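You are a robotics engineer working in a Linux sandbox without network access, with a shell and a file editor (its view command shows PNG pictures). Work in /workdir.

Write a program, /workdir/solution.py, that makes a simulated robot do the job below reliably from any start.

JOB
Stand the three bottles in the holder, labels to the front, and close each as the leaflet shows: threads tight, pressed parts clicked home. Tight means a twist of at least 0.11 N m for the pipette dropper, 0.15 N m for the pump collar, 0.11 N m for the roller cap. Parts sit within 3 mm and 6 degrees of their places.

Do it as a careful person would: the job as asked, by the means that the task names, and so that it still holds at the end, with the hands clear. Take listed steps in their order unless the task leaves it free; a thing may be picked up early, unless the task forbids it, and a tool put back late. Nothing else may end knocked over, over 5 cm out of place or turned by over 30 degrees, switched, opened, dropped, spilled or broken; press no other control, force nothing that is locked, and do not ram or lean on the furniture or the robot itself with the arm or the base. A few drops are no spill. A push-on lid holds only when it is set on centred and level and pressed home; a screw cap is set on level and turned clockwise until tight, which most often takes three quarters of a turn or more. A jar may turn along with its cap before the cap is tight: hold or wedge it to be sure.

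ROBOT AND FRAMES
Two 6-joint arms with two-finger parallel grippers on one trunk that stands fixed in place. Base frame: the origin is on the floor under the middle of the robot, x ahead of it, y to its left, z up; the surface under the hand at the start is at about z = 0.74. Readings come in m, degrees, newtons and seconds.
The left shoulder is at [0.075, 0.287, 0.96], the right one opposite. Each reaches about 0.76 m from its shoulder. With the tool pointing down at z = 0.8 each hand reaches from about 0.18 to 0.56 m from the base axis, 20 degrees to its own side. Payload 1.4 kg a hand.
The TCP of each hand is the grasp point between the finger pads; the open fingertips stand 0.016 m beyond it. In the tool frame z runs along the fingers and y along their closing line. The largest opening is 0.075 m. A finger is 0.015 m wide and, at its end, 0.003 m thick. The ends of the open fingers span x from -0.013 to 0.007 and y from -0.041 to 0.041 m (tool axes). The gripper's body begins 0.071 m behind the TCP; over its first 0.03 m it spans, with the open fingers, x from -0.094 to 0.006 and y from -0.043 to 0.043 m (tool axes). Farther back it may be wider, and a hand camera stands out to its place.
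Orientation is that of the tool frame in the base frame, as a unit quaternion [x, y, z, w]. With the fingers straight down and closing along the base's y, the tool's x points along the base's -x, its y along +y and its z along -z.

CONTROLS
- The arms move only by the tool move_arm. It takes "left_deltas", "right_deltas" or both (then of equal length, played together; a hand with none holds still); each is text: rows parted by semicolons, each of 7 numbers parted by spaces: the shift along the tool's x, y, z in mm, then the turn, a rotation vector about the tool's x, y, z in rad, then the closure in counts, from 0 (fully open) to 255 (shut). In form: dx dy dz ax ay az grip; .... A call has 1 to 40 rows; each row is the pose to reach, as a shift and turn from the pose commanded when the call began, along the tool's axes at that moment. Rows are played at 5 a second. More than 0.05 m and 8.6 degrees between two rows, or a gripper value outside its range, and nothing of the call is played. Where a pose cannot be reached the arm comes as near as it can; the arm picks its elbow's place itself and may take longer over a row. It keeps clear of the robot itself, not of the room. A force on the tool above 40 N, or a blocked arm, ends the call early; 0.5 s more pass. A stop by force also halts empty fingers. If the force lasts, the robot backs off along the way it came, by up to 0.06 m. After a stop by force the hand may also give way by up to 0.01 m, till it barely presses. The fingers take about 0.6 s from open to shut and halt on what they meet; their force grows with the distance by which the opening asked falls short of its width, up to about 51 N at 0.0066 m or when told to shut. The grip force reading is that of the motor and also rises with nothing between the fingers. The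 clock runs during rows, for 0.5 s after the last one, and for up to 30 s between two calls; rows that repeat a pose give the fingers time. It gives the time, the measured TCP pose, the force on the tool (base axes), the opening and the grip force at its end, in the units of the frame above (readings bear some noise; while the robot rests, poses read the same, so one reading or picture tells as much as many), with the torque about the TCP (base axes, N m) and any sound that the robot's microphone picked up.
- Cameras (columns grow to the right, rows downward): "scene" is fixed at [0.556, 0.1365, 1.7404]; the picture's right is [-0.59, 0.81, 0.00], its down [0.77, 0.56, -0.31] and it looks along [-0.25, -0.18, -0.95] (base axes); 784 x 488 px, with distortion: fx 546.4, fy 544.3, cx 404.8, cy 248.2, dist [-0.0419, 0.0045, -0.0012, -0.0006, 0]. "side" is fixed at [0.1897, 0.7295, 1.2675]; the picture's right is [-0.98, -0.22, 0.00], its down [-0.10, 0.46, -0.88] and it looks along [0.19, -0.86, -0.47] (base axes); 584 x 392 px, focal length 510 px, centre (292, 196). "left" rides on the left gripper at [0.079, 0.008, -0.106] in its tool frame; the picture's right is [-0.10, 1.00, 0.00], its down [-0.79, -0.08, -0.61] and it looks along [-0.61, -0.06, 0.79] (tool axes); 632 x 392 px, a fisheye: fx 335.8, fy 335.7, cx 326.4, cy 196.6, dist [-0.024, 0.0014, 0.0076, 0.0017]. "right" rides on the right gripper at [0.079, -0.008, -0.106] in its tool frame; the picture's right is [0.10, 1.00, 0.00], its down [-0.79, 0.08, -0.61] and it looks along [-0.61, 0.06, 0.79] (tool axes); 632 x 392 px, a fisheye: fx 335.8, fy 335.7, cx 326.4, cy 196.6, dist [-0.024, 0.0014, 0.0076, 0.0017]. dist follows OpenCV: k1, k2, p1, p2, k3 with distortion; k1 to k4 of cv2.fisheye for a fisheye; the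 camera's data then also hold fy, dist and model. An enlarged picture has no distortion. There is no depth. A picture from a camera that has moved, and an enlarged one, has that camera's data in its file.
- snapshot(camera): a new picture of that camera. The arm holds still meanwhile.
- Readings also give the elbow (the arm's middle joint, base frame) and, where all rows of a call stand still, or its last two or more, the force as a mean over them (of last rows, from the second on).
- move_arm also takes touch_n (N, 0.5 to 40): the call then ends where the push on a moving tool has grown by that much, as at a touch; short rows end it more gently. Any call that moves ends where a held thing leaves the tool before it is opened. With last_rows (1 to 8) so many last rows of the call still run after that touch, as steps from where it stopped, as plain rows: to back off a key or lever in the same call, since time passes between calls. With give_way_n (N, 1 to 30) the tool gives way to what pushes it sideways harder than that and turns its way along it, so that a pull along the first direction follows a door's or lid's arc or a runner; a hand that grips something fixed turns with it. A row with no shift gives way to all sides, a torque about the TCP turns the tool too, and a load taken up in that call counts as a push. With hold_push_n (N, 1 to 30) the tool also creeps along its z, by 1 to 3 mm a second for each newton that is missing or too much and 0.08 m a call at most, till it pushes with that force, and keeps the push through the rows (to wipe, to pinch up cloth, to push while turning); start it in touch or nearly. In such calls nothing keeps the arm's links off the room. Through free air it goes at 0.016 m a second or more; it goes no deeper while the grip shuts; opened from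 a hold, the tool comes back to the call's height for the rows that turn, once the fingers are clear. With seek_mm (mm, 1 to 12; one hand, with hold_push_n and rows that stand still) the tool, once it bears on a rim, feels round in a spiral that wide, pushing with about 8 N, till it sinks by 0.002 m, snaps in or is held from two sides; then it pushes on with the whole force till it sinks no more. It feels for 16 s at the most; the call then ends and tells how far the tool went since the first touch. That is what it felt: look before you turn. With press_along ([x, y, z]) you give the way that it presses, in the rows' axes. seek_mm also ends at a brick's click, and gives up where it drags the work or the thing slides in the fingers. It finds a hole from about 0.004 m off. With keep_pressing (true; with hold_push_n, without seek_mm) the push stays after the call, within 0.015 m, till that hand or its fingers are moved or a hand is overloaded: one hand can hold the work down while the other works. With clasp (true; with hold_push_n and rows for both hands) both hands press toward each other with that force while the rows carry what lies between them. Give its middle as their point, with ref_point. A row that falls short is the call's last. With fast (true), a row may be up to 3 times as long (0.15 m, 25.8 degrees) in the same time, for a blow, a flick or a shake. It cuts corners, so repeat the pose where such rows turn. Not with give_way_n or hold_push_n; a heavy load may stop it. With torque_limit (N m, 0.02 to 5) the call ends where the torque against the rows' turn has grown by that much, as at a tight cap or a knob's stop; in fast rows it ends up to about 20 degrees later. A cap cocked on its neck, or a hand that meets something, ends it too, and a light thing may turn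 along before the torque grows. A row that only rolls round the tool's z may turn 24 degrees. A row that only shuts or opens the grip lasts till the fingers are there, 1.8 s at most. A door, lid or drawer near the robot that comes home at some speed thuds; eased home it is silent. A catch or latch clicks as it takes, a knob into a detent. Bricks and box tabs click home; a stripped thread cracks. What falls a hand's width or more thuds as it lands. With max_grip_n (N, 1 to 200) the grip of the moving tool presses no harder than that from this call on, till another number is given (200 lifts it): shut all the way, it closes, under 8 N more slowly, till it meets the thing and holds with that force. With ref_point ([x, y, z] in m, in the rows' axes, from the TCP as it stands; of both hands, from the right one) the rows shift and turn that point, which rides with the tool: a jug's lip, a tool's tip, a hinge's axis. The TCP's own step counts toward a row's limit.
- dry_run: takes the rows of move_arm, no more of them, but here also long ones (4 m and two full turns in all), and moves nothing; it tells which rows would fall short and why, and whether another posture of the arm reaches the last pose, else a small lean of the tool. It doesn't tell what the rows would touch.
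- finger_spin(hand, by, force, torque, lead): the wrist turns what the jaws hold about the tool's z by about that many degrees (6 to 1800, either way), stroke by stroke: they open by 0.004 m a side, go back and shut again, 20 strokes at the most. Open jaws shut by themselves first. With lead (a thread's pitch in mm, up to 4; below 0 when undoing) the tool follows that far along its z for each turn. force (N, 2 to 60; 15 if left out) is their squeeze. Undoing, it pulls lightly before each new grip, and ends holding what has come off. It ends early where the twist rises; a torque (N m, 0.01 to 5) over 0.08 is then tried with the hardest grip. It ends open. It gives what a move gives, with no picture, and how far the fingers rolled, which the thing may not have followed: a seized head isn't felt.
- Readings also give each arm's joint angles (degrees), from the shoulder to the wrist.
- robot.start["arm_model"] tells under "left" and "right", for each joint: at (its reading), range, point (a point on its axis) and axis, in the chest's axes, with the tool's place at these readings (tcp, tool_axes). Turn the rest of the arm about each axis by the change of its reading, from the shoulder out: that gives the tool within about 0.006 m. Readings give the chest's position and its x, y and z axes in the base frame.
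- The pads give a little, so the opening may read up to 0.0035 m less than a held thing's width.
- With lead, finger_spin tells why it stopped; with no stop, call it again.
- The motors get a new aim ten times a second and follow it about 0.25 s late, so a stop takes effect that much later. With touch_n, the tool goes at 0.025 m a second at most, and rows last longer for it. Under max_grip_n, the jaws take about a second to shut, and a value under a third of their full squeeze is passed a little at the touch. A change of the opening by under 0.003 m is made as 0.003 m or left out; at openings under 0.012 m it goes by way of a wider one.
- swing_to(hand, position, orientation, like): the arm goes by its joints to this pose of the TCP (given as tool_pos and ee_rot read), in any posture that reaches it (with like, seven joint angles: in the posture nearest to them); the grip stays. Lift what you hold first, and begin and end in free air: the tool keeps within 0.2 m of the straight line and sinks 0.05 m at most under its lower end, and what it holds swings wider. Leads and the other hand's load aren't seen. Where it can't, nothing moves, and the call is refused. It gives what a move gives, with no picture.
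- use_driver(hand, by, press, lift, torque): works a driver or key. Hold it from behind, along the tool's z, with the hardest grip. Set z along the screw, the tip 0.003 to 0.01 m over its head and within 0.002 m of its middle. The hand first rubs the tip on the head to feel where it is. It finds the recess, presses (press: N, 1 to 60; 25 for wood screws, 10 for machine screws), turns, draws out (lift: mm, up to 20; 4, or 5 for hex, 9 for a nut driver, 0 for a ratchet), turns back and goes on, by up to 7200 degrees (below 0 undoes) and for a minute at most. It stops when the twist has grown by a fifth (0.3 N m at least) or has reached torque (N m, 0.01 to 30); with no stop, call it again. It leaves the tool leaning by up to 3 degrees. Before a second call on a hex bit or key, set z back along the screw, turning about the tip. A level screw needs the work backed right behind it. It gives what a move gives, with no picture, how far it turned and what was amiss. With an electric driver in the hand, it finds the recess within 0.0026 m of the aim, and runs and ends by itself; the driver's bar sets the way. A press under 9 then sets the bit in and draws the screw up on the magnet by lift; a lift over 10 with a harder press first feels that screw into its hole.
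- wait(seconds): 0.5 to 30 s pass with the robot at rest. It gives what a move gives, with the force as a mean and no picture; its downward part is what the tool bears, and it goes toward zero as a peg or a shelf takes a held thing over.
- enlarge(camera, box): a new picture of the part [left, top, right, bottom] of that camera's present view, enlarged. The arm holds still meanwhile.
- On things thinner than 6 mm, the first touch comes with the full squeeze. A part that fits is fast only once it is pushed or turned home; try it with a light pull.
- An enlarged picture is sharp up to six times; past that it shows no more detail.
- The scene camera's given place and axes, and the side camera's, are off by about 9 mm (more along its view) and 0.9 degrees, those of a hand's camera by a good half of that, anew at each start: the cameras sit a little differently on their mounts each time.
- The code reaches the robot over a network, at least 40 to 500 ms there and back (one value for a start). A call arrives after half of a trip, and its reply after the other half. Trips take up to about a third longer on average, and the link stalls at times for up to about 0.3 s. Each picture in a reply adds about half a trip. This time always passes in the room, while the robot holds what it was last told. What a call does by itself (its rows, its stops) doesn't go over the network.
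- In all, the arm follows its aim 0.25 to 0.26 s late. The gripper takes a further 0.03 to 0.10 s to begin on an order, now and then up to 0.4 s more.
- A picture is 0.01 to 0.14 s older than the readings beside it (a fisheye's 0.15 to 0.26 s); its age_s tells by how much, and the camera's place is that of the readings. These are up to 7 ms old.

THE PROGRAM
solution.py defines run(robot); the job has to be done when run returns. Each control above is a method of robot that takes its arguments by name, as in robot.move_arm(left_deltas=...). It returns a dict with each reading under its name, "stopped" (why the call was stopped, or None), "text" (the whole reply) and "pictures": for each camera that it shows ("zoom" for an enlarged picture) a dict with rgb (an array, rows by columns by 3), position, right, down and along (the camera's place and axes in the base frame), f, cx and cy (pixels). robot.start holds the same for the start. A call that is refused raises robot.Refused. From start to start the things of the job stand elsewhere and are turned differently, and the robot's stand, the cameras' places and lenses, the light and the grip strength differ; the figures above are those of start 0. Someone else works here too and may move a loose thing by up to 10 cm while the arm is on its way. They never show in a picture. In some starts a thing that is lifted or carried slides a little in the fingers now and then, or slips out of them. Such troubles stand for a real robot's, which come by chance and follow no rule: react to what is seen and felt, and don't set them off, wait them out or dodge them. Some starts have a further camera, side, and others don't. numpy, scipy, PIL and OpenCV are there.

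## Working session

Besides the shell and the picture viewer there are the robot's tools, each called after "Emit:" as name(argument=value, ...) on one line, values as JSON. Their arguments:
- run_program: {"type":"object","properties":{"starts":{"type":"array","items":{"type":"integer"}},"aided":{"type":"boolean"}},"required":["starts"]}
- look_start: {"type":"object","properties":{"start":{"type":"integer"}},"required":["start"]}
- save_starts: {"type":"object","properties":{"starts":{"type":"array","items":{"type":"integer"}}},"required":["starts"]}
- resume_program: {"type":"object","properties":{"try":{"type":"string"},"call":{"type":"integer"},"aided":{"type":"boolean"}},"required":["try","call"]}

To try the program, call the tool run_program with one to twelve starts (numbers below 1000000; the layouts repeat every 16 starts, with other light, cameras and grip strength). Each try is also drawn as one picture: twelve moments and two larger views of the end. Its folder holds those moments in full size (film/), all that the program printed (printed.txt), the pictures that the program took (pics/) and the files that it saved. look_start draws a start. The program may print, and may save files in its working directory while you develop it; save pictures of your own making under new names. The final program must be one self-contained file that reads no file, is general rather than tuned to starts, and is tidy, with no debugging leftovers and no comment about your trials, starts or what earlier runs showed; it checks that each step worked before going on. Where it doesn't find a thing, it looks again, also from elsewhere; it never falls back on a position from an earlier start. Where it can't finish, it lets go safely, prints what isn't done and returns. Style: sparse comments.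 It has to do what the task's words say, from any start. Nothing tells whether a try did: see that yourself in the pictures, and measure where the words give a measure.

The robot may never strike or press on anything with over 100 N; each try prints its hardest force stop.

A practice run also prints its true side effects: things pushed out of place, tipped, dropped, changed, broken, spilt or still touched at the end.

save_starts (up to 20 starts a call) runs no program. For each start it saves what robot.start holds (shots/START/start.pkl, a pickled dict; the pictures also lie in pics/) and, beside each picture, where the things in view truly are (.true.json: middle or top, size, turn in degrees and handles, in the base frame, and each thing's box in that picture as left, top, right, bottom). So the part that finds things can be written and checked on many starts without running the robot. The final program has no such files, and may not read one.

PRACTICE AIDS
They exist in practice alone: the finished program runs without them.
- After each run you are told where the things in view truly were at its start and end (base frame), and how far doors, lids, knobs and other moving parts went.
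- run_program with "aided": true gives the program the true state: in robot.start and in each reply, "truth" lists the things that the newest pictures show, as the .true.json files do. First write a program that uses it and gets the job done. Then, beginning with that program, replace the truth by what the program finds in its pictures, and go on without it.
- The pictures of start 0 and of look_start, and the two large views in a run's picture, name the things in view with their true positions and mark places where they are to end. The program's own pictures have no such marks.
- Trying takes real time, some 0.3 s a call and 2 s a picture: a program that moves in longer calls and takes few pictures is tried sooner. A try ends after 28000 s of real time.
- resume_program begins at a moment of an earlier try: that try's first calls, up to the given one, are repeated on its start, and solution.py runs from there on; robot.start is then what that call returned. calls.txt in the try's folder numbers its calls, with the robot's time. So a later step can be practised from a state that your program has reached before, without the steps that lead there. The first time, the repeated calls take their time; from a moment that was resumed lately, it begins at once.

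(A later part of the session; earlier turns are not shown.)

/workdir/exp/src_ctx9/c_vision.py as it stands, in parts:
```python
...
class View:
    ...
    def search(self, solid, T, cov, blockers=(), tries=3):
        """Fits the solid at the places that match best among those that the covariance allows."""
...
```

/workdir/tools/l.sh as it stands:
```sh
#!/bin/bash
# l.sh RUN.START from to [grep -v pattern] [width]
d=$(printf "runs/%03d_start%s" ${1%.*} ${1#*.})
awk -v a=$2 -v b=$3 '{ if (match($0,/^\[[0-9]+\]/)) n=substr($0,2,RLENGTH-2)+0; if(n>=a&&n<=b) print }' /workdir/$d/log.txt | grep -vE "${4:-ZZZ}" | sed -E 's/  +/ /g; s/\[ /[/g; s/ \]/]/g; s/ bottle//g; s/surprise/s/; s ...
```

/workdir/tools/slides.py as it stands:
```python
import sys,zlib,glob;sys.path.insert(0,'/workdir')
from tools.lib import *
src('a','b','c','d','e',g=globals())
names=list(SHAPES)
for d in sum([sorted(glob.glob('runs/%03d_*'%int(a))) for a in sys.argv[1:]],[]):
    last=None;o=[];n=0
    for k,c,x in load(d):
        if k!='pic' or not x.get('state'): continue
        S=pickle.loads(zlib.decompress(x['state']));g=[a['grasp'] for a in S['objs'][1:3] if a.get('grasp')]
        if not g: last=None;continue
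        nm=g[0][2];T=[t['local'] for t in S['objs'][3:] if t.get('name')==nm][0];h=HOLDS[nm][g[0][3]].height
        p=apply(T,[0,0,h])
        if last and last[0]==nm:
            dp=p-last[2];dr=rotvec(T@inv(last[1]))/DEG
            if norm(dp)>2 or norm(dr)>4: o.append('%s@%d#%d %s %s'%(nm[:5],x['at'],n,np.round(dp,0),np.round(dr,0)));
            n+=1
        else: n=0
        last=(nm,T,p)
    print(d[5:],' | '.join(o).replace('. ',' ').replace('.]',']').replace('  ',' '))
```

View /workdir/runs/032_start52/film.png

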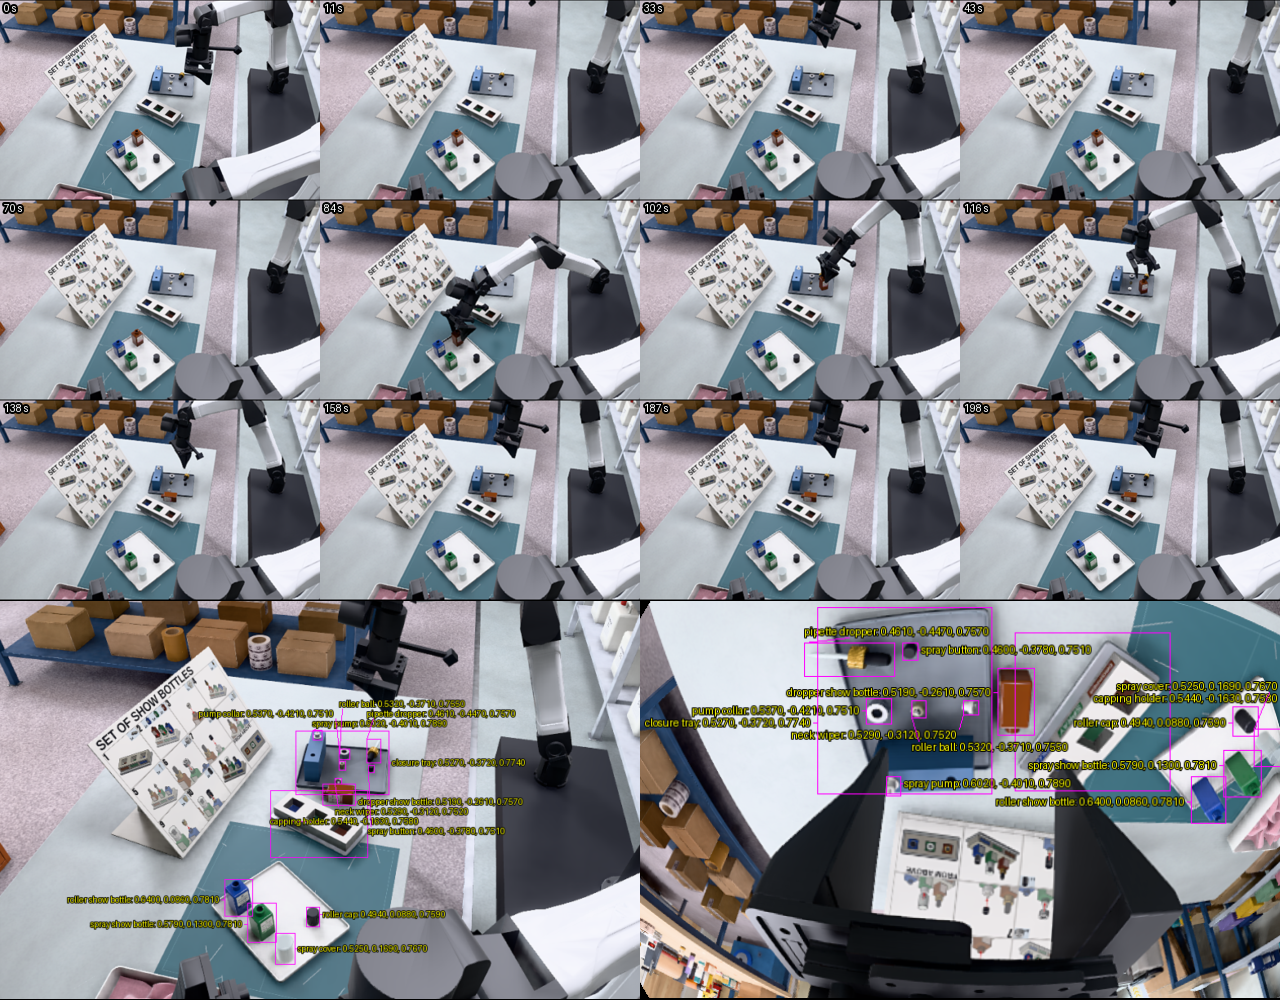

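```bash
cd /workdir && sed -n 1,182p src/g_plan.py; grep -n "def tool_pose" -A8 src/*.py; grep -n "^LEANS\|^SPINS\|BOTTLE_WEIGHT =" src/*.py
```

```text
# ---------------------------------------------------------------- planning

SPINS = np.arange(36) * 10 * DEG
LEANS = np.array([-24, -17, -9, 0, 8, 15, 22, 28, 34, 40, 46]) * DEG

# The hand as boxes (x from, x to, y from, y to, z from, z to), with y to either side; a finger's y counts from its pad.
FINGER_BOXES = np.array([[-9, 6, 0, 3.5, 11, TIP], [-14, 6, 0, 4.5, 6, 11], [-23, 6, 0, 6.5, -4, 6],
                         [-32, 6, 0, 9, -14, -4], [-48, 7, 0, 16, -30, -14], [-70, 8, 0, 26, -55, -30]], float)
BODY_BOXES = np.array([[-100, 12, 0, 62, -135, -52], [-92, 4, 0, 48, -240, -135],
                       [60, 112, 0, 30, -142, -90], [0, 70, 0, 22, -150, -105]], float)
CORNERS = np.array([[x, y, z] for x in (0, 1) for y in (2, 3) for z in (4, 5)])


def hand_boxes(opening):
    return np.vstack([FINGER_BOXES + np.array([0, 0, 1, 1, 0, 0]) * opening / 2, BODY_BOXES])


def hand_corners(T, opening):
    corners = hand_boxes(opening)[:, CORNERS]
    return apply(T, np.concatenate([corners, corners * [1, -1, 1]], 1))


class Room:
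    """What a hand has to keep clear of: the things, the table, and the leaflet that leans back behind the things."""

    def __init__(self, things, without=()):
        resting = [t for t in things if t.known and not isinstance(t.parent.parent, Joints)]
        self.points = np.vstack([t.points() for t in resting if t not in without] + [np.zeros((1, 3))])
        self.backs = np.array([[*t.centre()[:2], apply(t.pose(), t.hull)[:, 0].max()] for t in resting] + [[0, 0, 0]])
        self.least_back = min([back for t, back in zip(resting, self.backs[:, 2]) if t.name in FIXTURES] + [700])

    def leaflet_gap(self, P):
        near = np.linalg.norm(self.backs[:, :2] - P[0, :2], axis=1) < 150
        foot = self.backs[near, 2].max(initial=self.least_back) + 25
        return (foot + 0.36 * (P[:, 2] - TABLE) - P[:, 0]).min()

    def clearance(self, T, opening):
        """The least gap round the hand, and the height of its body over the table."""
        boxes, corners = hand_boxes(opening), hand_corners(T, opening)
        P = apply(inv(T), self.points[self.points[:, 2] > corners[..., 2].min() - 9])
        P[:, 1] = np.abs(P[:, 1])
        P = P[(P[:, 1] < 72) & (np.abs(P[:, 0] - 6) < 116) & (P[:, 2] < 26), None]
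        outside = np.maximum(boxes[:, ::2] - P, P - boxes[:, 1::2])
        gaps = np.linalg.norm(np.maximum(outside, 0), axis=2) + np.minimum(outside.max(2), 0)
        tips, body = corners[:4, :, 2].min() - TABLE, corners[4:, :, 2].min() - TABLE
        return min(gaps.min(initial=20), tips + 2, body - 9, self.leaflet_gap(corners.reshape(-1, 3))), body


class Grasp:
    """An arm's hold on a part, with the hand's spin about the upright and its lean."""

    def __init__(self, arm, part, hold, spin, lean):
        self.arm, self.part, self.hold, self.spin, self.lean = arm, part, hold, spin, lean

    def tool(self, turn=0.0):
        return self.hold.tool(self.part.pose(), self.spin + turn, self.lean)

    def pad(self):
        return self.hold.pad(self.part.pose())


def trunk_gap(T):
    """How far the gripper's housing stays from the stand that carries the shoulders."""
    x, y, z = hand_corners(T, 0)[len(FINGER_BOXES):].reshape(-1, 3).T
    return np.sqrt((x - 44) ** 2 + np.maximum(np.abs(y) - 403, 0) ** 2 + np.maximum(z - 815, 0) ** 2).min() - 130


def strain(arm, T):
    """What it costs the arm to take a pose; without end if it can't."""
    q = arm.solve(T)
    room = -1 if q is None else arm.chain.room(q) / DEG
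    gap = trunk_gap(T) if room >= 0.5 and T[0, 3] < 420 else np.inf
    if room < 0.5 or gap < 0:
        return np.inf
    near_end = 0.1 * max(0, 13 - room) + 6 * max(0, 3.5 - room) + 0.01 * max(0, 25 - gap) ** 2
    stretch = np.interp(q[2] / DEG, [-62, -44, -30], [3.5, 0.5, 0])
    return near_end + stretch + 0.25 * q[5] ** 2 + 0.3 * q[4] ** 2


def posture_cost(arm, room, T, opening, lift):
    cost = strain(arm, T)
    if np.isfinite(cost):
        cost = max(cost, strain(arm, raised(T, lift)))
    if np.isfinite(cost):
        gap, body = room.clearance(T, opening)
        cost += np.inf if gap < -3 else 0.06 * max(0, 9 - gap) ** 2 + 8 * max(0, 1.5 - gap)
        cost += 0.0008 * max(0, 60 - body) ** 2
    return cost


def lean_cost(lean):
    return ((lean - 12 * DEG) / (17 * DEG)) ** 2


def spin_costs(arm, room, T, hold, lean, lift, spins=SPINS):
    return np.array([posture_cost(arm, room, hold.tool(T, spin, lean), hold.opening, lift) for spin in spins])


def seating_costs(arm, room, seat, hold, in_hand, turns):
    """What it costs to bring a part to its seat at each turn about its axis, and at what height it is let go.
    Held from the side, it may go in part way only."""
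    highest = max(seat.rest, seat.entry - np.clip(0.6 * seat.entry, 4, 26))
    rises = np.linspace(seat.rest, highest, 2 + int((highest - seat.rest) / 15)) if hold.side else np.zeros(1)
    costs = np.array([[posture_cost(arm, room, seat.pose(rise, turn) @ inv(in_hand), hold.opening, seat.clear + 22 - rise)
                       + 0.08 * rise for turn in turns] for rise in rises])
    return costs.min(0), rises[costs.argmin(0)]


def seat_turns(seat, hold):
    return SPINS if not seat.keyed else SPINS[::9] if hold.side else SPINS[:1]


def lift_for(part):
    return 14 + (max(0, part.parent.top() - part.bottom()) if isinstance(part.parent, Thing) else 0)


def rested(part, hold, spot, turn=0.0):
    """The part's pose when it is put down level, the way up that it is held, with its hold over the spot."""
    T = part.pose()
    R = rot_z(bearing(T[:3, 2])) @ rot([0, np.pi / 2, 0]) if hold.side else rot_z(bearing(T[:3, 0]))
    if hold.side:
        R = R @ rot_z(bearing((R.T @ T[:3, :3])[:, 0]))
    T = pose(R=rot_z(turn) @ R)
    return shifted(T, spot - [*hold.pad(T)[:2], apply(T, part.hull)[:, 2].min()])


def free_turns(room, part, hold, spot):
    others = cKDTree(room.points)
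    return np.array([others.query(apply(rested(part, hold, spot, a), part.skin[::5]))[0].min() > 9 for a in SPINS])


def plan_carry(cell, part, without=(), aside=False):
    """The cost, the grasp to take a part with, and where to put it down if it doesn't go straight to its seat."""
    room, seat, T, lift = cell.room(part, *without), cell.seats[part.name], part.pose(), lift_for(part)
    ways = [(arm, hold, lean) for arm in cell.arms for hold in part.holds() for lean in LEANS if hold.side or lean > -0.2]
    here, there = np.full((2, len(ways), len(SPINS)), np.inf)
    for i, (arm, hold, lean) in enumerate(ways):
        extra = (hold.cost + lean_cost(lean) * (0.3 if hold.side else 1)) / 2
        failures = sum(g.arm is arm and g.hold is hold and abs(g.lean - lean) < 0.1 for g in part.setbacks)
        here[i, hold.spins] = spin_costs(arm, room, T, hold, lean, lift, SPINS[hold.spins]) + extra + 2.5 * failures
        grips = [inv(hold.tool(T, spin, lean)) @ T for spin in SPINS[hold.spins]]
        there[i, hold.spins] = extra + np.array([
            seating_costs(arm, room, seat, hold, in_hand, seat_turns(seat, hold))[0].min()
            for in_hand in (grips if hold.side or seat.keyed else grips[:1])])
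    direct = here + there + (np.inf if aside else 0)
    best = direct.min(), direct.argmin(), None
    dbg('PLAN direct', part.name, best[0], 'here', here.min(), 'there', there.min())  #D
    relay = best[0] > 4 + here.min() + there.min() and (part.name != "pump" or not stands(T))
    for spot in cell.spots(part, not aside) if relay else ():
        free = {hold: free_turns(room, part, hold, spot) for hold in part.holds()}
        middle = np.full(here.shape, np.inf)
        for i, (arm, hold, lean) in enumerate(ways):
            if free[hold].any() and np.isfinite(min(here[i].min(), there[i].min())):
                middle[i] = spin_costs(arm, room, rested(part, hold, spot), hold, lean, 14) + lean_cost(lean) / 2
        allowed = np.array([np.where(free[hold], 0, np.inf) for _, hold, _ in ways])
        for k in range(len(SPINS)):
            first, second = (ends + np.roll(middle, -k, 1) for ends in (here + allowed[:, k, None], there))
            cost = first.min() + second.min() + 4
            if cost < best[0]:
                best = cost, first.argmin(), (spot, SPINS[k])
    cost, (way, s), via = best[0], divmod(best[1], len(SPINS)), best[2]
    arm, hold, lean = ways[way]
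    dbg('PLAN', part.name, cost, arm.side, 'h', hold.height, 'lean', lean / DEG, 'spin', SPINS[s] / DEG, 'via', via)  #D
    return cost, Grasp(arm, part, hold, SPINS[s], lean), via and rested(part, hold, *via)


def plan_leg(cell, part):
    """The next carry on a part's way to its seat. That may be to set aside a neighbour that is in the way."""
    cost, *leg = plan_carry(cell, part)
    mine = cKDTree(part.points())
    for other in cell.things.values():
        gap = mine.query(other.points())[0].min() if other.loose() and other is not part else np.inf
        leans_on = gap < 3.5 and not stands(other.pose()) and other.centre()[2] > part.centre()[2]
        if leans_on or (gap < 20 and cost > 14 and plan_carry(cell, part, [other])[0] < cost - 10):
            price, *aside = plan_carry(cell, other, aside=True)
            if price < cost + 25 * leans_on:
                return aside
    if not np.isfinite(cost):
        raise Failed("no arm can take the %s to its place" % part.name)
    return leg


src/a_base.py:114:def tool_pose(p, heading, lean=0.0):
src/a_base.py-115-    """Fingers down, the camera looking along heading; lean swings the fingertips that way."""
src/a_base.py-116-    return pose(p, rot_z(heading) @ rot([0, -lean, 0]) @ FINGERS_DOWN)
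src/a_base.py-117-
src/a_base.py-118-
src/a_base.py-119-# ---------------------------------------------------------------- kinematics
src/a_base.py-120-
src/a_base.py-121-class Chain:
src/a_base.py-122-    """One arm: base yaw, three pitch joints, wrist yaw and roll, with the same signs for both arms."""
src/f_arm.py:8:BOTTLE_WEIGHT = 0.9
src/g_plan.py:3:SPINS = np.arange(36) * 10 * DEG
src/g_plan.py:4:LEANS = np.array([-24, -17, -9, 0, 8, 15, 22, 28, 34, 40, 46]) * DEG
```

```bash
cd /workdir && sed -n 1,60p src/f_arm.py; grep -n "class Chain" -A75 src/a_base.py; cat exp/planchk.py
```

```text
# ---------------------------------------------------------------- the arms

# Half the width of each joint's dead band, and each joint's stiffness in N mm per radian.
FRICTION = np.array([0.35, 1.2, 1.0, 0.8, 0.6, 0.65]) * DEG
STIFFNESS = np.array([80.0, 80.0, 80.0, 10.0, 10.0, 10.0]) * 1000
LEAD = np.array([0.35, 1.45, 0.95, 1.0, 0.7, 0.65]) * DEG
SAG = np.array([0, 0.2, 0.2, 0, 0, 0]) * DEG
BOTTLE_WEIGHT = 0.9
SHOULDER_ONLY = np.eye(6)[1]
WRIST, WRIST_AND_SHOULDER, ALL_BUT_ENDS = [3, 4], [1, 3, 4], [1, 2, 3, 4]
WIDEST = 75.0


class Arm:
    """One arm. Its moves are lists of joint angles, as read; the belief says where those truly put the hand."""

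    def __init__(self, cell, side, start):
        self.cell, self.side = cell, side
        self.chain = Chain(start["arm_model"][side], np.array(start["chest position"]))
        self.lens = start["pictures"][side]
        self.joints = Joints(cell.belief, self.chain, self.angles(start))
        self.mount = inv(self.chain.fk(self.q)) @ camera_pose(self.lens)
        self.tool = Frame(cell.belief, self.joints, np.eye(4), doubt(0.5, 0.7, 0.3, 0.3))
        self.tool.size = Size(cell.belief, 0.004)
        self.camera = Frame(cell.belief, self.tool, self.mount, doubt(4.5, 6.5, 0.7, 0.7))
        self.width = start[side + "_width"] * 1000
        self.opening = WIDEST
        self.aim = None
        self.drift = np.zeros(6)
        self.grasp = None
        self.knows_fingers = False

    @property
    def q(self):
        return self.joints.q

    @property
    def held(self):
        return self.grasp and self.grasp.part

    def angles(self, reply):
        """The joint readings, sharpened by the tool's reading."""
        q = self.chain.joints(reply[self.side + "_joint angles"])
        T, J = self.chain.fk(q), self.chain.jacobian(q)
        R = Rotation.from_quat(reply[self.side + "_ee_rot"]).as_matrix()
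        off = np.r_[np.array(reply[self.side + "_tool_pos"]) * 1000 - T[:3, 3], rotvec(R @ T[:3, :3].T)]
        JW = J.T / np.repeat([0.07, 0.0008], 3) ** 2
        return q + np.linalg.solve(JW @ J + np.eye(6) / (0.035 * DEG) ** 2, JW @ off)

    def note(self, reply):
        self.joints.moved_to(self.angles(reply))
        self.width = reply[self.side + "_width"] * 1000
        self.squeeze = reply[self.side + "_finger_force"]  #D
        self.force = np.array(reply[self.side + "_force"], float)
        self.torque = np.array(reply[self.side + "_wrist_torque"], float)

    def solve(self, T):
        """The joint readings at which the tool is truly at T."""
        q = self.chain.ik(inv(self.joints.origin()) @ T @ inv(self.tool.local))
        return None if q is None else q - self.joints.offsets()
121:class Chain:
122-    """One arm: base yaw, three pitch joints, wrist yaw and roll, with the same signs for both arms."""
123-
124-    def __init__(self, model, chest):
125-        live = [i for i, a in enumerate(model["axis"]) if any(a)]
126-        self.live = live
127-        self.zero = np.array([0, 0, 90, 90, 90, 0]) * DEG
128-        at = np.array(model["at"])[live] * DEG
129-        self.points = (np.array(model["point"])[live] + chest) * 1000
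130-        self.axes = unit(np.array(model["axis"])[live])
131-        self.rest = pose((np.array(model["tcp"]) + chest) * 1000, np.array(model["tool_axes"]).T)
132-        rest, self.points, axes = self.frames(self.zero - at)
133-        self.rest = pose(rest[:3, 3], FINGERS_DOWN)
134-        self.sign = np.sign(axes.sum(1))
135-        self.axes = np.abs(np.round(axes))
136-        ends = (np.array(model["range"])[live] * DEG - self.zero[:, None]) * self.sign[:, None]
137-        self.low, self.high = ends.min(1), ends.max(1)
138-        self.base = self.points[0]
139-
140-    def joints(self, reading):
141-        return (np.array(reading)[self.live] * DEG - self.zero) * self.sign
142-
143-    def frames(self, q):
144-        T, points, axes = np.eye(4), [], []
145-        for p, a, angle in zip(self.points, self.axes, q):
146-            points.append(apply(T, p))
147-            axes.append(T[:3, :3] @ a)
148-            R = rot(a * angle)
149-            T = T @ pose(p - R @ p, R)
150-        return T @ self.rest, np.array(points), np.array(axes)
151-
152-    def fk(self, q):
153-        return self.frames(q)[0]
154-
155-    def jacobian(self, q):
156-        T, points, axes = self.frames(q)
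157-        return np.vstack([np.cross(axes, T[:3, 3] - points).T, axes.T])
158-
159-    def ik(self, T):
160-        P = self.points
161-        wrist0 = np.array([P[5, 0], P[5, 1], P[4, 2]])
162-        wrist = apply(T @ inv(self.rest), wrist0) - P[0]
163-        yaw = bearing(wrist)
164-        R = rot_z(-yaw) @ T[:3, :3] @ FINGERS_DOWN
165-        pitch, side = np.arctan2(R[0, 2], R[2, 2]), -np.arcsin(np.clip(R[1, 2], -1, 1))
166-        roll = np.arctan2(R[1, 0], R[1, 1])
167-        d = rot_z(-yaw) @ wrist + P[0] - rot([0, pitch, 0]) @ (wrist0 - P[3]) - P[1]
168-        upper, fore = P[2] - P[1], P[3] - P[2]
169-        a, b = norm(upper), norm(fore)
170-        c = (d[0] ** 2 + d[2] ** 2 - a * a - b * b) / (2 * a * b)
171-        if abs(c) > 1:
172-            return None
173-        bend = np.arccos(c)
174-        shoulder = np.arctan2(d[0], d[2]) - np.arctan2(b * np.sin(bend), a + b * c)
175-        elbow = bend - np.arctan2(fore[0], fore[2])
176-        return np.array([yaw, shoulder, elbow, pitch - shoulder - elbow, side, roll])
177-
178-    def room(self, q):
179-        """How far the joints are from their ends and the elbow from being stretched."""
180-        return float(min((q - self.low).min(), (self.high - q).min(), q[2] + 62 * DEG))
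exec(open('/workdir/exp/off.py').read())
DROP={3:(-.71,.70,0),8:(-.89,.46,0),12:(.42,-.9,0),15:(.54,-.81,-.22)}
def fake(st):
    class R: start=pickle.load(open(f'/workdir/shots/{st}/start.pkl','rb'))
    c=Cell(R);DBG['truth']={}
    for s in (st,st+16,st+32):
      for f in glob.glob(f'/workdir/shots/{s}/pics/*.true.json'):
        j=json.load(open(f))
        for t in (j if isinstance(j,list) else j['things']):
            if t['name'] in NAMES: DBG['truth'].setdefault(NAMES[t['name']],t)
    from_truth(c);th=c.things;g=th['grey tray'];g.known=True;g.local=th['rack'].local@pose([0,-72,0]);th['pump'].attach(th['rack'])
    if st in DROP:
        z=unit(DROP[st]);x=unit(np.cross(UP,z));th['dropper'].local=pose(np.array(DBG['truth']['dropper']['centre'])*1000,np.c_[x,np.cross(z,x),z])@pose([0,0,-49.5])
    if st==15: th['wiper'].local=pose([476,-166,751],rot_z(-161*DEG)@rot([0,71*DEG,0]))@pose([0,0,-6.6])
    return c
def f(l): return l[5:].replace('None','').replace('array','').replace('np.float64','')
for st in map(int,sys.argv[2:]):
    c=fake(st);th=c.things;print('--',st,[n for n in th if not th[n].known]);t0=time.time();line=[]
    for n in(*BOTTLES,*CLOSURES):
        p=th[n];seat=c.seats[n]
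        for leg in range(5*(p.known and(sys.argv[1]=='all' or n in sys.argv[1]))):
            out.clear()
            try: g,spot=plan_leg(c,p)
            except Failed as e: line.append('FAIL '+str(e));break
            cost=[float(l.split(g.part.name)[1].split()[0]) for l in out if l.startswith('PLAN '+g.part.name)][0 if g.part is p else -1]
            line.append('%s:%s%d%s/%.0f%s'%(g.part.name[:5],g.arm.side[0],round(g.lean/DEG),'h%d s%d'%(g.hold.height,g.spin/DEG) if g.hold.side else 'N'*(g.hold.cost>0),cost,'>' if spot is not None else''))
            if spot is None: break
            g.part.put(c.belief.room,spot,np.zeros((6,6)))
        p.put(seat.base,seat.local,np.zeros((6,6)));p.known=True
        if n in SCREWED and sys.argv[1]=='all': g,sw=plan_strokes(c,p,np.pi);line.append('(%s%d %d)'%(g.arm.side[0],round(g.lean/DEG),round(sw/DEG)))
    print('  ',' '.join(line),'%.0fs'%(time.time()-t0),flush=True)
```

```bash
cd /workdir && for d in runs/02[5-9]_* runs/03*; do [ -f $d/log.txt ] || continue; n=$(grep -c "===== held" $d/log.txt); l=$(grep -n "TEXT.*left the tool" $d/log.txt | head -3 | cut -d: -f1); for k in $l; do echo "$d carries=$n drop at carry $(head -$k $d/log.txt | grep -c '===== held') : $(head -$k $d/log.txt | grep '===== held' | tail -1 | cut -c1-50) | $(sed -n ${k}p $d/log.txt | cut -c1-50)"; done; done; for d in runs/02[5-9]_* runs/03*; do [ -f $d/log.txt ] && echo -n "${d#runs/0}:$(grep -c '===== held' $d/log.txt) "; done | sed 's/_start/./g'; echo; python3 tools/slides.py 031 032 | head -20
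```

```text
runs/028_start57 carries=1 drop at carry 1 : [44] ===== held brown bottle t=103 real 165 | [45]   TEXT ['stopped in row 6 (right hand): the h
runs/030_start44 carries=5 drop at carry 2 : [128] ===== held green bottle t=250 real 327 | [129]   TEXT ['stopped in row 6 (left hand): the h
runs/030_start53 carries=9 drop at carry 0 :  | [40]   TEXT ['stopped in row 3 (left hand): the he
runs/032_start52 carries=2 drop at carry 2 : [57] ===== held brown bottle t=135 real 163 | [58]   TEXT ['stopped in row 6 (right hand): the h
25.1:5 25.10:4 25.11:6 25.2:4 25.35:4 25.9:4 26.10:0 26.11:0 26.35:0 26.47:0 27.49:3 27.50:1 27.53:4 27.56:1 27.57:0 27.63:0 28.49:8 28.50:5 28.53:4 28.56:4 28.57:1 28.63:3 30.44:5 30.49:11 30.50:11 30.53:9 30.56:11 30.63:12 31.41:12 31.42:12 31.43:14 31.44:12 31.46:14 31.53:12 32.48:12 32.51:11 32.52:2 32.54:13 32.55:9 32.61:11 
031_start41 
031_start42 blue @120#1 [3 0 3] [-0 1 -0]
031_start43 cap@567#1 [ 2 -0 3] [-0 2 -0]
031_start44 green@75#1 [1 0 2] [-1 0 -1]
031_start46 
031_start53 brown@47#1 [ 1 -0 4] [ 1 -1 -1]
032_start48 
032_start51 
032_start52 
032_start54 
032_start55 
032_start61 
```

```bash
cd /workdir && tools/l.sh 32.55 372 415 "settle|fit (rack|white|grey)|pic " 200 | head -70
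```

```text
[373] fit green SLIP sup 0.82 weak 0.75 n 160 s 1.6 [2.08 1.42 -2.37 -0.25 -0.85 0.72]
[373] fit pump SLIP sup 0.77 weak 0.67 n 441 s 2.4 [-0.35 2.06 2.32 0.69 -1.58 -0.51]
[373] fit collar sup 0.84 weak 0.68 n 343 s 0.4 [-0.01 -0. 0.04 -0.04 0.01 0.]
[373] line up [-1.28 0.33] aim [0. 0.] gap 26.543 tilt [-0.87 -3.68 -0.37] <collar [467 -107 855 872] y-38 t4> <green [463 -111 754 828] y-35 t0>
[375] fit green sup 0.84 weak 0.73 n 161 s 2.9 [1.66 -0.42 -1.29 -0.44 -0.76 0.28]
[375] fit pump sup 0.76 weak 0.67 n 451 s 2.3 [0.55 0.15 0.33 0.09 -0.66 0.02]
[375] fit collar sup 0.84 weak 0.67 n 343 s 0.4 [0.01 0. 0.03 -0.03 0. 0.]
[375] line up [-0.28 0.64] aim [0. 0.] gap 27.970 tilt [-0.23 -4.42 -0.73] <collar [469 -106 855 873] y-38 t5> <green [463 -111 754 828] y-35 t0>
[376] swung in [-0.56 0.62 11.77] entry 11 [-6.7 -3.1 4.3] lag [-0. 2.58 -0.3 0.09 -0.01 0.01]
[377] fit green sup 0.56 weak 0.20 n 266 s 2.0 [0.23 -0.9 -0.9 -0.18 -0.1 -0.3]
[377] fit pump SLIP sup 0.63 weak 0.44 n 152 s 1.7 [-0.07 0.31 0.92 -0.29 -1.19 -0.31]
[377] fit collar sup 0.74 weak 0.60 n 327 s 1.9 [0.02 -0. -0.01 0.05 0.23 -0.]
[377] seen [-0.66 1.42 11.77] <collar [463 -109 830 845] y-38 t1> <green [463 -111 754 828] y-35 t0>
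[379] down [-0.47 1.62 11.5] [-5.4 -2.5 3.] <collar [463 -109 830 845] y-38 t1> <green [463 -111 754 828] y-35 t0>
[382] fit green sup 0.75 weak 0.68 n 236 s 0.6 [0.29 0.91 0.02 0.22 0.1 -0.11]
[382] NOT SEEN collar sup 0.28 weak 0.18 n 404 s 1.8 [-3.41 1.59 -1.31 0.42 -0.4 -0.02]
[382] TROUBLE the collar isn't where it should be
[386] ===== collar t=763 real 890
[386] LOOK right [463.17 -118.14 740.] 0 ['collar']
[388] fit holder sup 0.82 weak 0.66 n 321 s 1.3 [-2.27 -3.01 -0.83 -0.26 0.24 -0.02]
[388] NOT SEEN rack
[388] LOOK right [463.17 -118.14 740.] 0.900 ['collar']
[390] fit holder sup 0.80 weak 0.60 n 300 s 1.1 [1.91 -0.17 0.13 0.11 -0.09 -0.22]
[390] NOT SEEN rack
[390] NOT SEEN grey tray
[390] LOOK right [463.17 -118.14 740.] -0.900 ['collar']
[392] fit holder sup 0.73 weak 0.20 n 265 s 0.7 [-0.06 0.31 0.42 -0. -0.12 0.12]
[392] LOOK left [460. 0. 740.] 0 ['collar']
[395] fit holder sup 0.58 weak 0.16 n 279 s 0.7 [1.74 0.63 0.4 -0.08 -0.15 0.12]
[395] fit cover SLIP sup 0.48 weak 0.39 n 64 s 0.9 [-2.58 2.21 1.36 1.54 -2.68 0.1]
[395] fit cap sup 0.79 weak 0.60 n 89 s 0.8 [-2.53 -0.33 -1.17 0.05 0.33 -0.28]
[395] guesses True [('collar', 0.42, [464.0, -120.0])]
[396] rivals [('collar', 0.27)]
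[396] guesses False [('collar', 0.77, [758.0, -129.0]), ('collar', 0.58, [757.0, -136.0]), ('collar', 0.57, [566.0, -164.0])]
[397] rivals [('collar', 0.22), ('collar', 0.23)]
[398] rivals [('collar', 0.19)]
[398] LOOK right [460. -250. 740.] 0 ['collar']
[401] fit holder sup 0.86 weak 0.50 n 223 s 0.9 [-1.51 -0.99 -1.05 -0.17 0.13 0.1]
[401] NOT SEEN white tray
[401] fit ball sup 0.67 weak 0.57 n 64 s 1.0 [0.04 -0.28 -0.01 -0.01 -0. 0.03]
[401] LOOK left [600. 0. 740.] 0 ['collar']
[404] fit holder sup 0.55 weak 0.05 n 166 s 0.8 [2.95 0.66 0.31 0.1 -0.3 0.08]
[404] NOT SEEN rack
[404] NOT SEEN grey tray
[404] guesses True [('collar', 0.54, [848.0, -65.0])]
[405] rivals [('collar', 0.44)]
[405] guesses False [('collar', 0.53, [832.0, -58.0]), ('collar', 0.45, [872.0, -34.0])]
[406] rivals [('collar', 0.47)]
[407] rivals [('collar', 0.25)]
[407] LOOK right [600. -250. 740.] 0 ['collar']
[410] fit holder sup 0.91 weak 0.62 n 143 s 1.2 [-0.64 0.05 -1.19 -0.06 0.09 0.13]
[410] NOT SEEN white tray
[410] guesses True [('collar', 0.51, [917.0, -275.0])]
[411] rivals [('collar', 0.66)]
[411] fit collar sup 0.66 weak 0.50 n 166 s 4.7 [19.05 0.11 -4.28 2.11 -3.23 0.]
[411] FOUND collar [935.08 -275.39 745.11] [-0.06 -0.04 1.] <collar [463 -109 821 848] y-35 t21>
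[411] PLAN direct collar inf here inf there 0.367
[411] PLAN collar inf left h 4.500 lean -9.000 spin 0.000 via None
[411] TROUBLE no arm can take the collar to its place
[414] ===== collar t=829 real 954
[414] PLAN direct collar inf here inf there 0.367
[414] PLAN collar inf left h 4.500 lean -9.000 spin 0.000 via None
[414] TROUBLE no arm can take the collar to its place
```

```bash
cd /workdir && for d in runs/03[0-2]_*; do awk -v d=${d#runs/0} '/===== over collar/{f=1} /===== (collar|button)/{f=0} f&&/swung in|rubbed| seen | down | left /{ if($2=="swung"){gsub(/[\[\]]/," ");printf "%s sw %s", (n++?"":d), $6} else if ($2=="left"){gsub(/[\[\]<>]/," ");printf " | left z%s true %s %s\n",$6,$(NF-3),$NF} else if($2=="down"){gsub(/[\[\]<>]/," ");printf " down (%s %s) %s T%s",$3,$4,$5,$12} else if($2=="rubbed"){printf " rub"} }' $d/log.txt; done
```

```text
30_start49 sw 5.81 down (0.27 0.73) 6.92 T825 | left z72.74 true 825 t0
30_start50 sw 6.48 down (-0.63 1.46) 7.2 T825 | left z72.94 true 825 t0
30_start53 sw 6.13 down (-0.85 0.63) 6.9 T825 | left z72.37 true 825 t0
30_start56 sw 7.92 down (-0.15 -0.76) 6.16 T825 | left z72.62 true 825 t0
30_start63 sw 5.12 down (-0.65 -0.85) 6.65 T825 | left z72.46 true 825 t0
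31_start41 sw 5.91 down (-1.23 1.63) 6.8 T825 | left z72.48 true 825 t0
31_start42 sw 5.99 down (0.2 -1.72) 6.69 T825 | left z72.38 true 825 t0
31_start43 sw 6.18 down (0.28 -0.72) 6.64 T825 | left z72.83 true 825 t0
31_start44 sw 7.72 down (-1.84 0.09) 6.13 T825 | left z72.56 true 825 t0
31_start46 sw 8.03 down (1.07 0.66) 7.48 T826 | left z73. true 825 t0
31_start53 sw 5.88 down (-1.54 1.12) 6.62 T825 | left z72.91 true 825 t0
32_start48 sw 6.2 down (-0.78 -1.1) 6.01 T825 | left z71.51 true 825 t0
32_start51 sw 5.89 down (-0.45 1.32) 6.54 T825 | left z72.98 true 825 t0
32_start54 sw 6.44 down (0.55 -0.68) 7.93 T825 | left z73.13 true 825 t0
32_start55 sw 11.77 down (-0.47 1.62) 11.5 T83032_start61 sw 6.2 down (-1.1 -0.85) 6.68 T825 | left z72.55 true 825 t0
```

```bash
cd /workdir && tools/l.sh 32.51 392 446 "fit (rack|white|grey)|pic " 150 | head -90
```

```text
[392] TEXT ['heard: snap']
[392] press 18 [-1.6 -2.1 6.] [0.76 0. -0.19] True
[396] fit green sup 0.82 weak 0.69 n 146 s 2.3 [-0.63 2.77 1.06 0.49 0.1 0.75]
[396] fit cover sup 0.74 weak 0.58 n 247 s 2.3 [-1.47 0.39 -0.44 1.09 -0.54 0.03]
[396] left cover [0.07 0.22 62.97] [0.29 1.05 127.92] <cover [495 -78 816 863] y-116 t0>
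[396] ===== ball t=772 real 912
[396] PLAN direct ball 1.286 here 0.595 there 0.533
[396] PLAN ball 1.286 right h 10 lean 22.000 spin 0.000 via None
[398] fit ball sup 0.82 weak 0.61 n 359 s 1.1 [1.03 0.15 1.78 -0.09 -0.11 0.04]
[398] hover [-2.08 -1.96 -2.98] opening 40 play 12.500
[398] close in [7.04 2.14 23.8] 24.726 seen
[400] settle [1, 3, 4] [-0.05 0.34 0.15 -0.38 -0.09 0.04]
[401] fit ball sup 0.73 weak 0.59 n 547 s 2.3 [0.38 1.05 1.31 0.02 0.17 0.08]
[401] close in [-2.41 1.69 -3.94] -4.542 seen
[402] settle [1, 3, 4] [0.05 0.11 0.84 -0.62 -0.08 -0.]
[402] close in [-4.59 -0.75 -2.7] -4.206 
[403] settle [1, 3, 4] [0.24 0.2 0.48 -0.6 -0.16 -0.16]
[403] close in [-2.16 -1.86 -2.62] -3.253 
[404] settle [1, 3, 4] [0.1 0.36 0.76 -0.51 0. 0.01]
[404] close in [-5.97 -1.66 -3.95] -5.926 
[405] settle [1, 3, 4] [0.05 0.27 0.37 -0.32 0.1 -0.02]
[405] close in [-3.14 -1.19 -2.49] -3.532 
[406] settle [1, 3, 4] [0.04 0.27 0.04 -0.34 0.03 -0.]
[406] close in [-0.5 -0.41 -1.98] -2.021 
[407] settle [1, 3, 4] [0.05 0.34 0.05 -0.44 -0.04 -0.01]
[407] close in [-0.6 -0.29 -2.48] -2.520 
[408] settle [1, 3, 4] [-0.1 0.35 -0.07 0.15 0.02 0.]
[408] close in [-2.48 0.45 -1.81] -2.624 
[409] settle [1, 3, 4] [0. 0.42 -0.04 -0.56 0.07 0.01]
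[409] close in [0.15 -0.04 -2.88] -2.585 
[410] settle [1, 3, 4] [0.16 0.43 0.04 -0.49 -0.06 -0.04]
[410] close in [-0.69 -1.13 -3.04] -3.082 
[411] settle [1, 3, 4] [-0.03 0.37 0. -0.42 0.11 0.02]
[411] close in [-0.55 -0.04 -2.52] -2.537 
[412] settle [1, 3, 4] [-0.04 0.34 0.07 -0.17 0.07 0.02]
[412] close in [-1.98 -0.14 -2.26] -2.857 
[413] settle [1, 3, 4] [-0.06 -0.13 0.32 -0.18 -0.11 -0.02]
[413] close in [-1.06 0.67 0.17] -0.248 
[414] fit ball sup 0.72 weak 0.61 n 547 s 0.6 [0.01 -0.18 0.19 -0.03 0.08 -0.01]
[414] TROUBLE the fingers don't get round the ball
[418] ===== ball t=851 real 960
[418] PLAN direct ball 1.416 here 0.858 there 0.530
[418] PLAN ball 1.416 right h 10 lean 8.000 spin 270.000 via None
[420] fit ball sup 0.81 weak 0.69 n 346 s 1.9 [0.46 -1.62 0.2 0.27 -0.46 -0.14]
[420] hover [-1.33 1.03 -0.96] opening 34 play 6.756
[420] close in [2.82 1.71 26.19] 26.338 seen
[422] settle [1, 3, 4] [0.11 0.14 0.94 -0.67 0.12 0.02]
[423] fit ball sup 0.76 weak 0.63 n 571 s 1.7 [-0.18 0.5 0.8 0.48 -0.07 -0.02]
[423] close in [-2.27 2.71 -5.65] -5.915 seen
[424] settle [1, 3, 4] [0.09 0.34 0.61 -0.5 0.15 -0.02]
[424] close in [-2.54 2.41 -4.81] -5.144 
[425] settle [1, 3, 4] [-0.02 0.62 0.4 -0.24 0.18 0.]
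[425] close in [-2.17 3.49 -6.23] -6.499 
[426] settle [1, 3, 4] [0.09 -0.12 1.07 -0.39 0.13 0.01]
[426] close in [-2.57 4.13 -3.01] -3.406 
[427] settle [1, 3, 4] [-0.04 0.26 0.63 -0.65 0.12 -0.02]
[427] close in [-1.21 1.91 -4.37] -4.551 
[428] settle [1, 3, 4] [-0.11 0.16 0.56 -0.44 0.17 0.01]
[428] close in [-0.61 2.18 -3.36] -3.474 
[429] settle [1, 3, 4] [0.01 0.28 0.15 -0.06 0.08 -0.03]
[429] close in [-1.11 1.68 -2.68] -2.870 
[430] settle [1, 3, 4] [0.01 0.23 0.58 -0.44 0.11 0.03]
[430] close in [-1.54 2.47 -3.89] -4.164 
[431] settle [1, 3, 4] [0.11 0.16 0.68 -0.36 0.14 -0.03]
[431] close in [-2.59 2.98 -3.54] -4.006 
[432] settle [1, 3, 4] [0.03 0.23 0.5 -0.21 0.21 0.03]
[432] close in [-2.12 2.93 -3.4] -3.806 
[433] settle [1, 3, 4] [0.02 0.49 -0.01 -0.05 0.16 0.01]
[433] close in [-1.54 1.47 -3.53] -3.799 
[434] settle [1, 3, 4] [0.04 0.43 0.23 -0.14 0.17 -0.02]
[434] close in [-2.05 2.3 -3.9] -4.283 
[435] settle [1, 3, 4] [-0.11 -0.08 0.22 -0.09 0.16 0.03]
[435] close in [0.16 0.78 -0.22] -0.230 
[436] fit ball sup 0.77 weak 0.63 n 564 s 0.6 [0.14 0.01 -0.05 0.14 -0.05 -0.04]
[436] TROUBLE the fingers don't get round the ball
[440] ===== ball t=931 real 1007
[440] PLAN direct ball 1.391 here 0.829 there 0.534
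[440] PLAN ball 1.391 right h 10 lean 15.000 spin 270.000 via None
[442] fit ball sup 0.82 weak 0.69 n 356 s 1.1 [1.41 1.84 -0.19 0.09 -0.24 0.13]
[442] hover [-3.32 0.1 -0.58] opening 34 play 7.179
[442] close in [6.92 3.55 26.14] 27.054 seen
[444] settle [1, 3, 4] [-0.01 0.36 0.52 -0.19 0.24 0.01]
[445] fit ball sup 0.72 weak 0.65 n 546 s 1.6 [-0.1 -0.41 0.75 0.18 -0.01 -0.04]
[445] close in [-3.14 3.39 -5.34] -5.925 seen
[446] settle [1, 3, 4] [-0.01 0.35 0.25 -0.01 0.27 0.03]
[446] close in [-2.22 2.64 -3.44] -3.884 
```

```bash
cd /workdir && cat > tools/settle.py <<'E'
import sys,re,glob,numpy as np
pairs={};
for d in sum([sorted(glob.glob('/workdir/runs/%03d_*'%int(a))) for a in sys.argv[1:]],[]):
    side='right';E={};last=None
    for l in open(d+'/log.txt'):
        m=re.search(r'PLAN \D+[\d.]+ (left|right)|STROKES \D+[\d.]+ (left|right)',l)
        if m: side=m[1] or m[2]
        m=re.search(r'^\[(\d+)\] +settle \[(.*?)\] \[(.*?)\]',l)
        if m:
            n=int(m[1]);e=np.array(m[3].split(),float);E.setdefault((side,m[2]),[]).append(e)
            if last and last[1]==m[2] and n-last[0]<=1: pairs.setdefault(m[2],[]).append((last[2],e))
            last=n,m[2],e
    print(d[-11:],' | '.join('%s%s n%d %s sd %s'%(k[0][0],k[1].replace(', ',''),len(v),np.round(np.mean(v,0)[1:5],2),np.round(np.std(v,0)[1:4],2)) for k,v in sorted(E.items()) if k[1]=='1, 3, 4' and k[0]=='right'),
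      ' | '.join('%s%s n%d %s'%(k[0][0],k[1].replace(', ',''),len(v),np.round(np.mean(v,0)[1:5],2)) for k,v in sorted(E.items()) if k[1]=='3, 4' and k[0]=='right'))
for k,v in pairs.items():
    v=np.array(v);print(k,len(v),[round(float((v[:,0,j]*v[:,1,j]).sum()/(v[:,0,j]**2).sum()),2) for j in range(6)])
E
python3 tools/settle.py 30 31 32
```

```text
030_start44 r134 n13 [0.23 0.06 0.02 0.32] sd [0.32 0.27 0.18] 
030_start49 r134 n23 [ 0.12  0.17 -0.1  -0.  ] sd [0.26 0.35 0.23] r34 n21 [ 0.02  0.   -0.08  0.05]
030_start50 r134 n20 [ 0.1  -0.   -0.03  0.02] sd [0.21 0.17 0.26] r34 n33 [-0.17  0.   -0.09  0.06]
030_start53 r134 n85 [ 0.49 -0.86  0.84  0.69] sd [0.33 1.23 0.72] r34 n74 [-0.24 -0.36  0.36  0.48]
030_start56 r134 n15 [-0.01  0.17 -0.11  0.04] sd [0.21 0.37 0.21] r34 n19 [-0.12 -0.01 -0.02  0.08]
030_start63 r134 n28 [-0.17 -0.05 -0.14 -0.01] sd [0.39 0.35 0.28] r34 n25 [ 0.09 -0.09 -0.02  0.13]
031_start41 r134 n28 [ 0.22  0.09 -0.13  0.  ] sd [0.24 0.26 0.17] r34 n33 [-0.12 -0.01 -0.04  0.04]
031_start42 r134 n29 [ 0.06  0.31 -0.12  0.03] sd [0.32 0.53 0.28] r34 n26 [-0.05  0.03 -0.02  0.06]
031_start43 r134 n45 [ 0.16 -0.01 -0.02  0.09] sd [0.3  0.45 0.29] r34 n40 [ 0.05 -0.05  0.03  0.11]
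031_start44 r134 n14 [ 0.05 -0.01  0.06  0.09] sd [0.21 0.28 0.3 ] r34 n22 [-0.06 -0.22  0.11  0.05]
031_start46 r134 n21 [ 0.29 -0.1  -0.05 -0.04] sd [0.26 0.31 0.18] r34 n19 [ 0.17 -0.02  0.04  0.02]
031_start53 r134 n27 [0.06 0.04 0.03 0.09] sd [0.34 0.45 0.27] r34 n33 [-0.08 -0.03  0.02  0.06]
032_start48 r134 n13 [-0.12  0.09  0.04  0.  ] sd [0.31 0.39 0.17] r34 n17 [-0.09 -0.03  0.06  0.04]
032_start51 r134 n62 [ 0.2   0.25 -0.19  0.06] sd [0.26 0.39 0.26] r34 n19 [ 0.22  0.02 -0.1   0.11]
032_start52 r134 n4 [ 0.42  0.04 -0.11 -0.  ] sd [0.08 0.04 0.02] 
032_start54 r134 n20 [ 0.18 -0.04 -0.07  0.06] sd [0.25 0.21 0.21] r34 n26 [ 0.03 -0.03 -0.1   0.1 ]
032_start55 r134 n13 [ 0.03  0.29 -0.04  0.04] sd [0.24 0.5  0.28] r34 n20 [ 0.02 -0.    0.02  0.07]
032_start61 r134 n17 [ 0.09  0.21 -0.18  0.09] sd [0.24 0.28 0.22] r34 n25 [-0.11  0.01 -0.05  0.08]
1, 3, 4 151 [0.25, 0.6, 0.79, 0.82, 0.95, 0.87]
3, 4 15 [0.43, 0.94, 0.93, 0.43, 0.59, 1.01]
```

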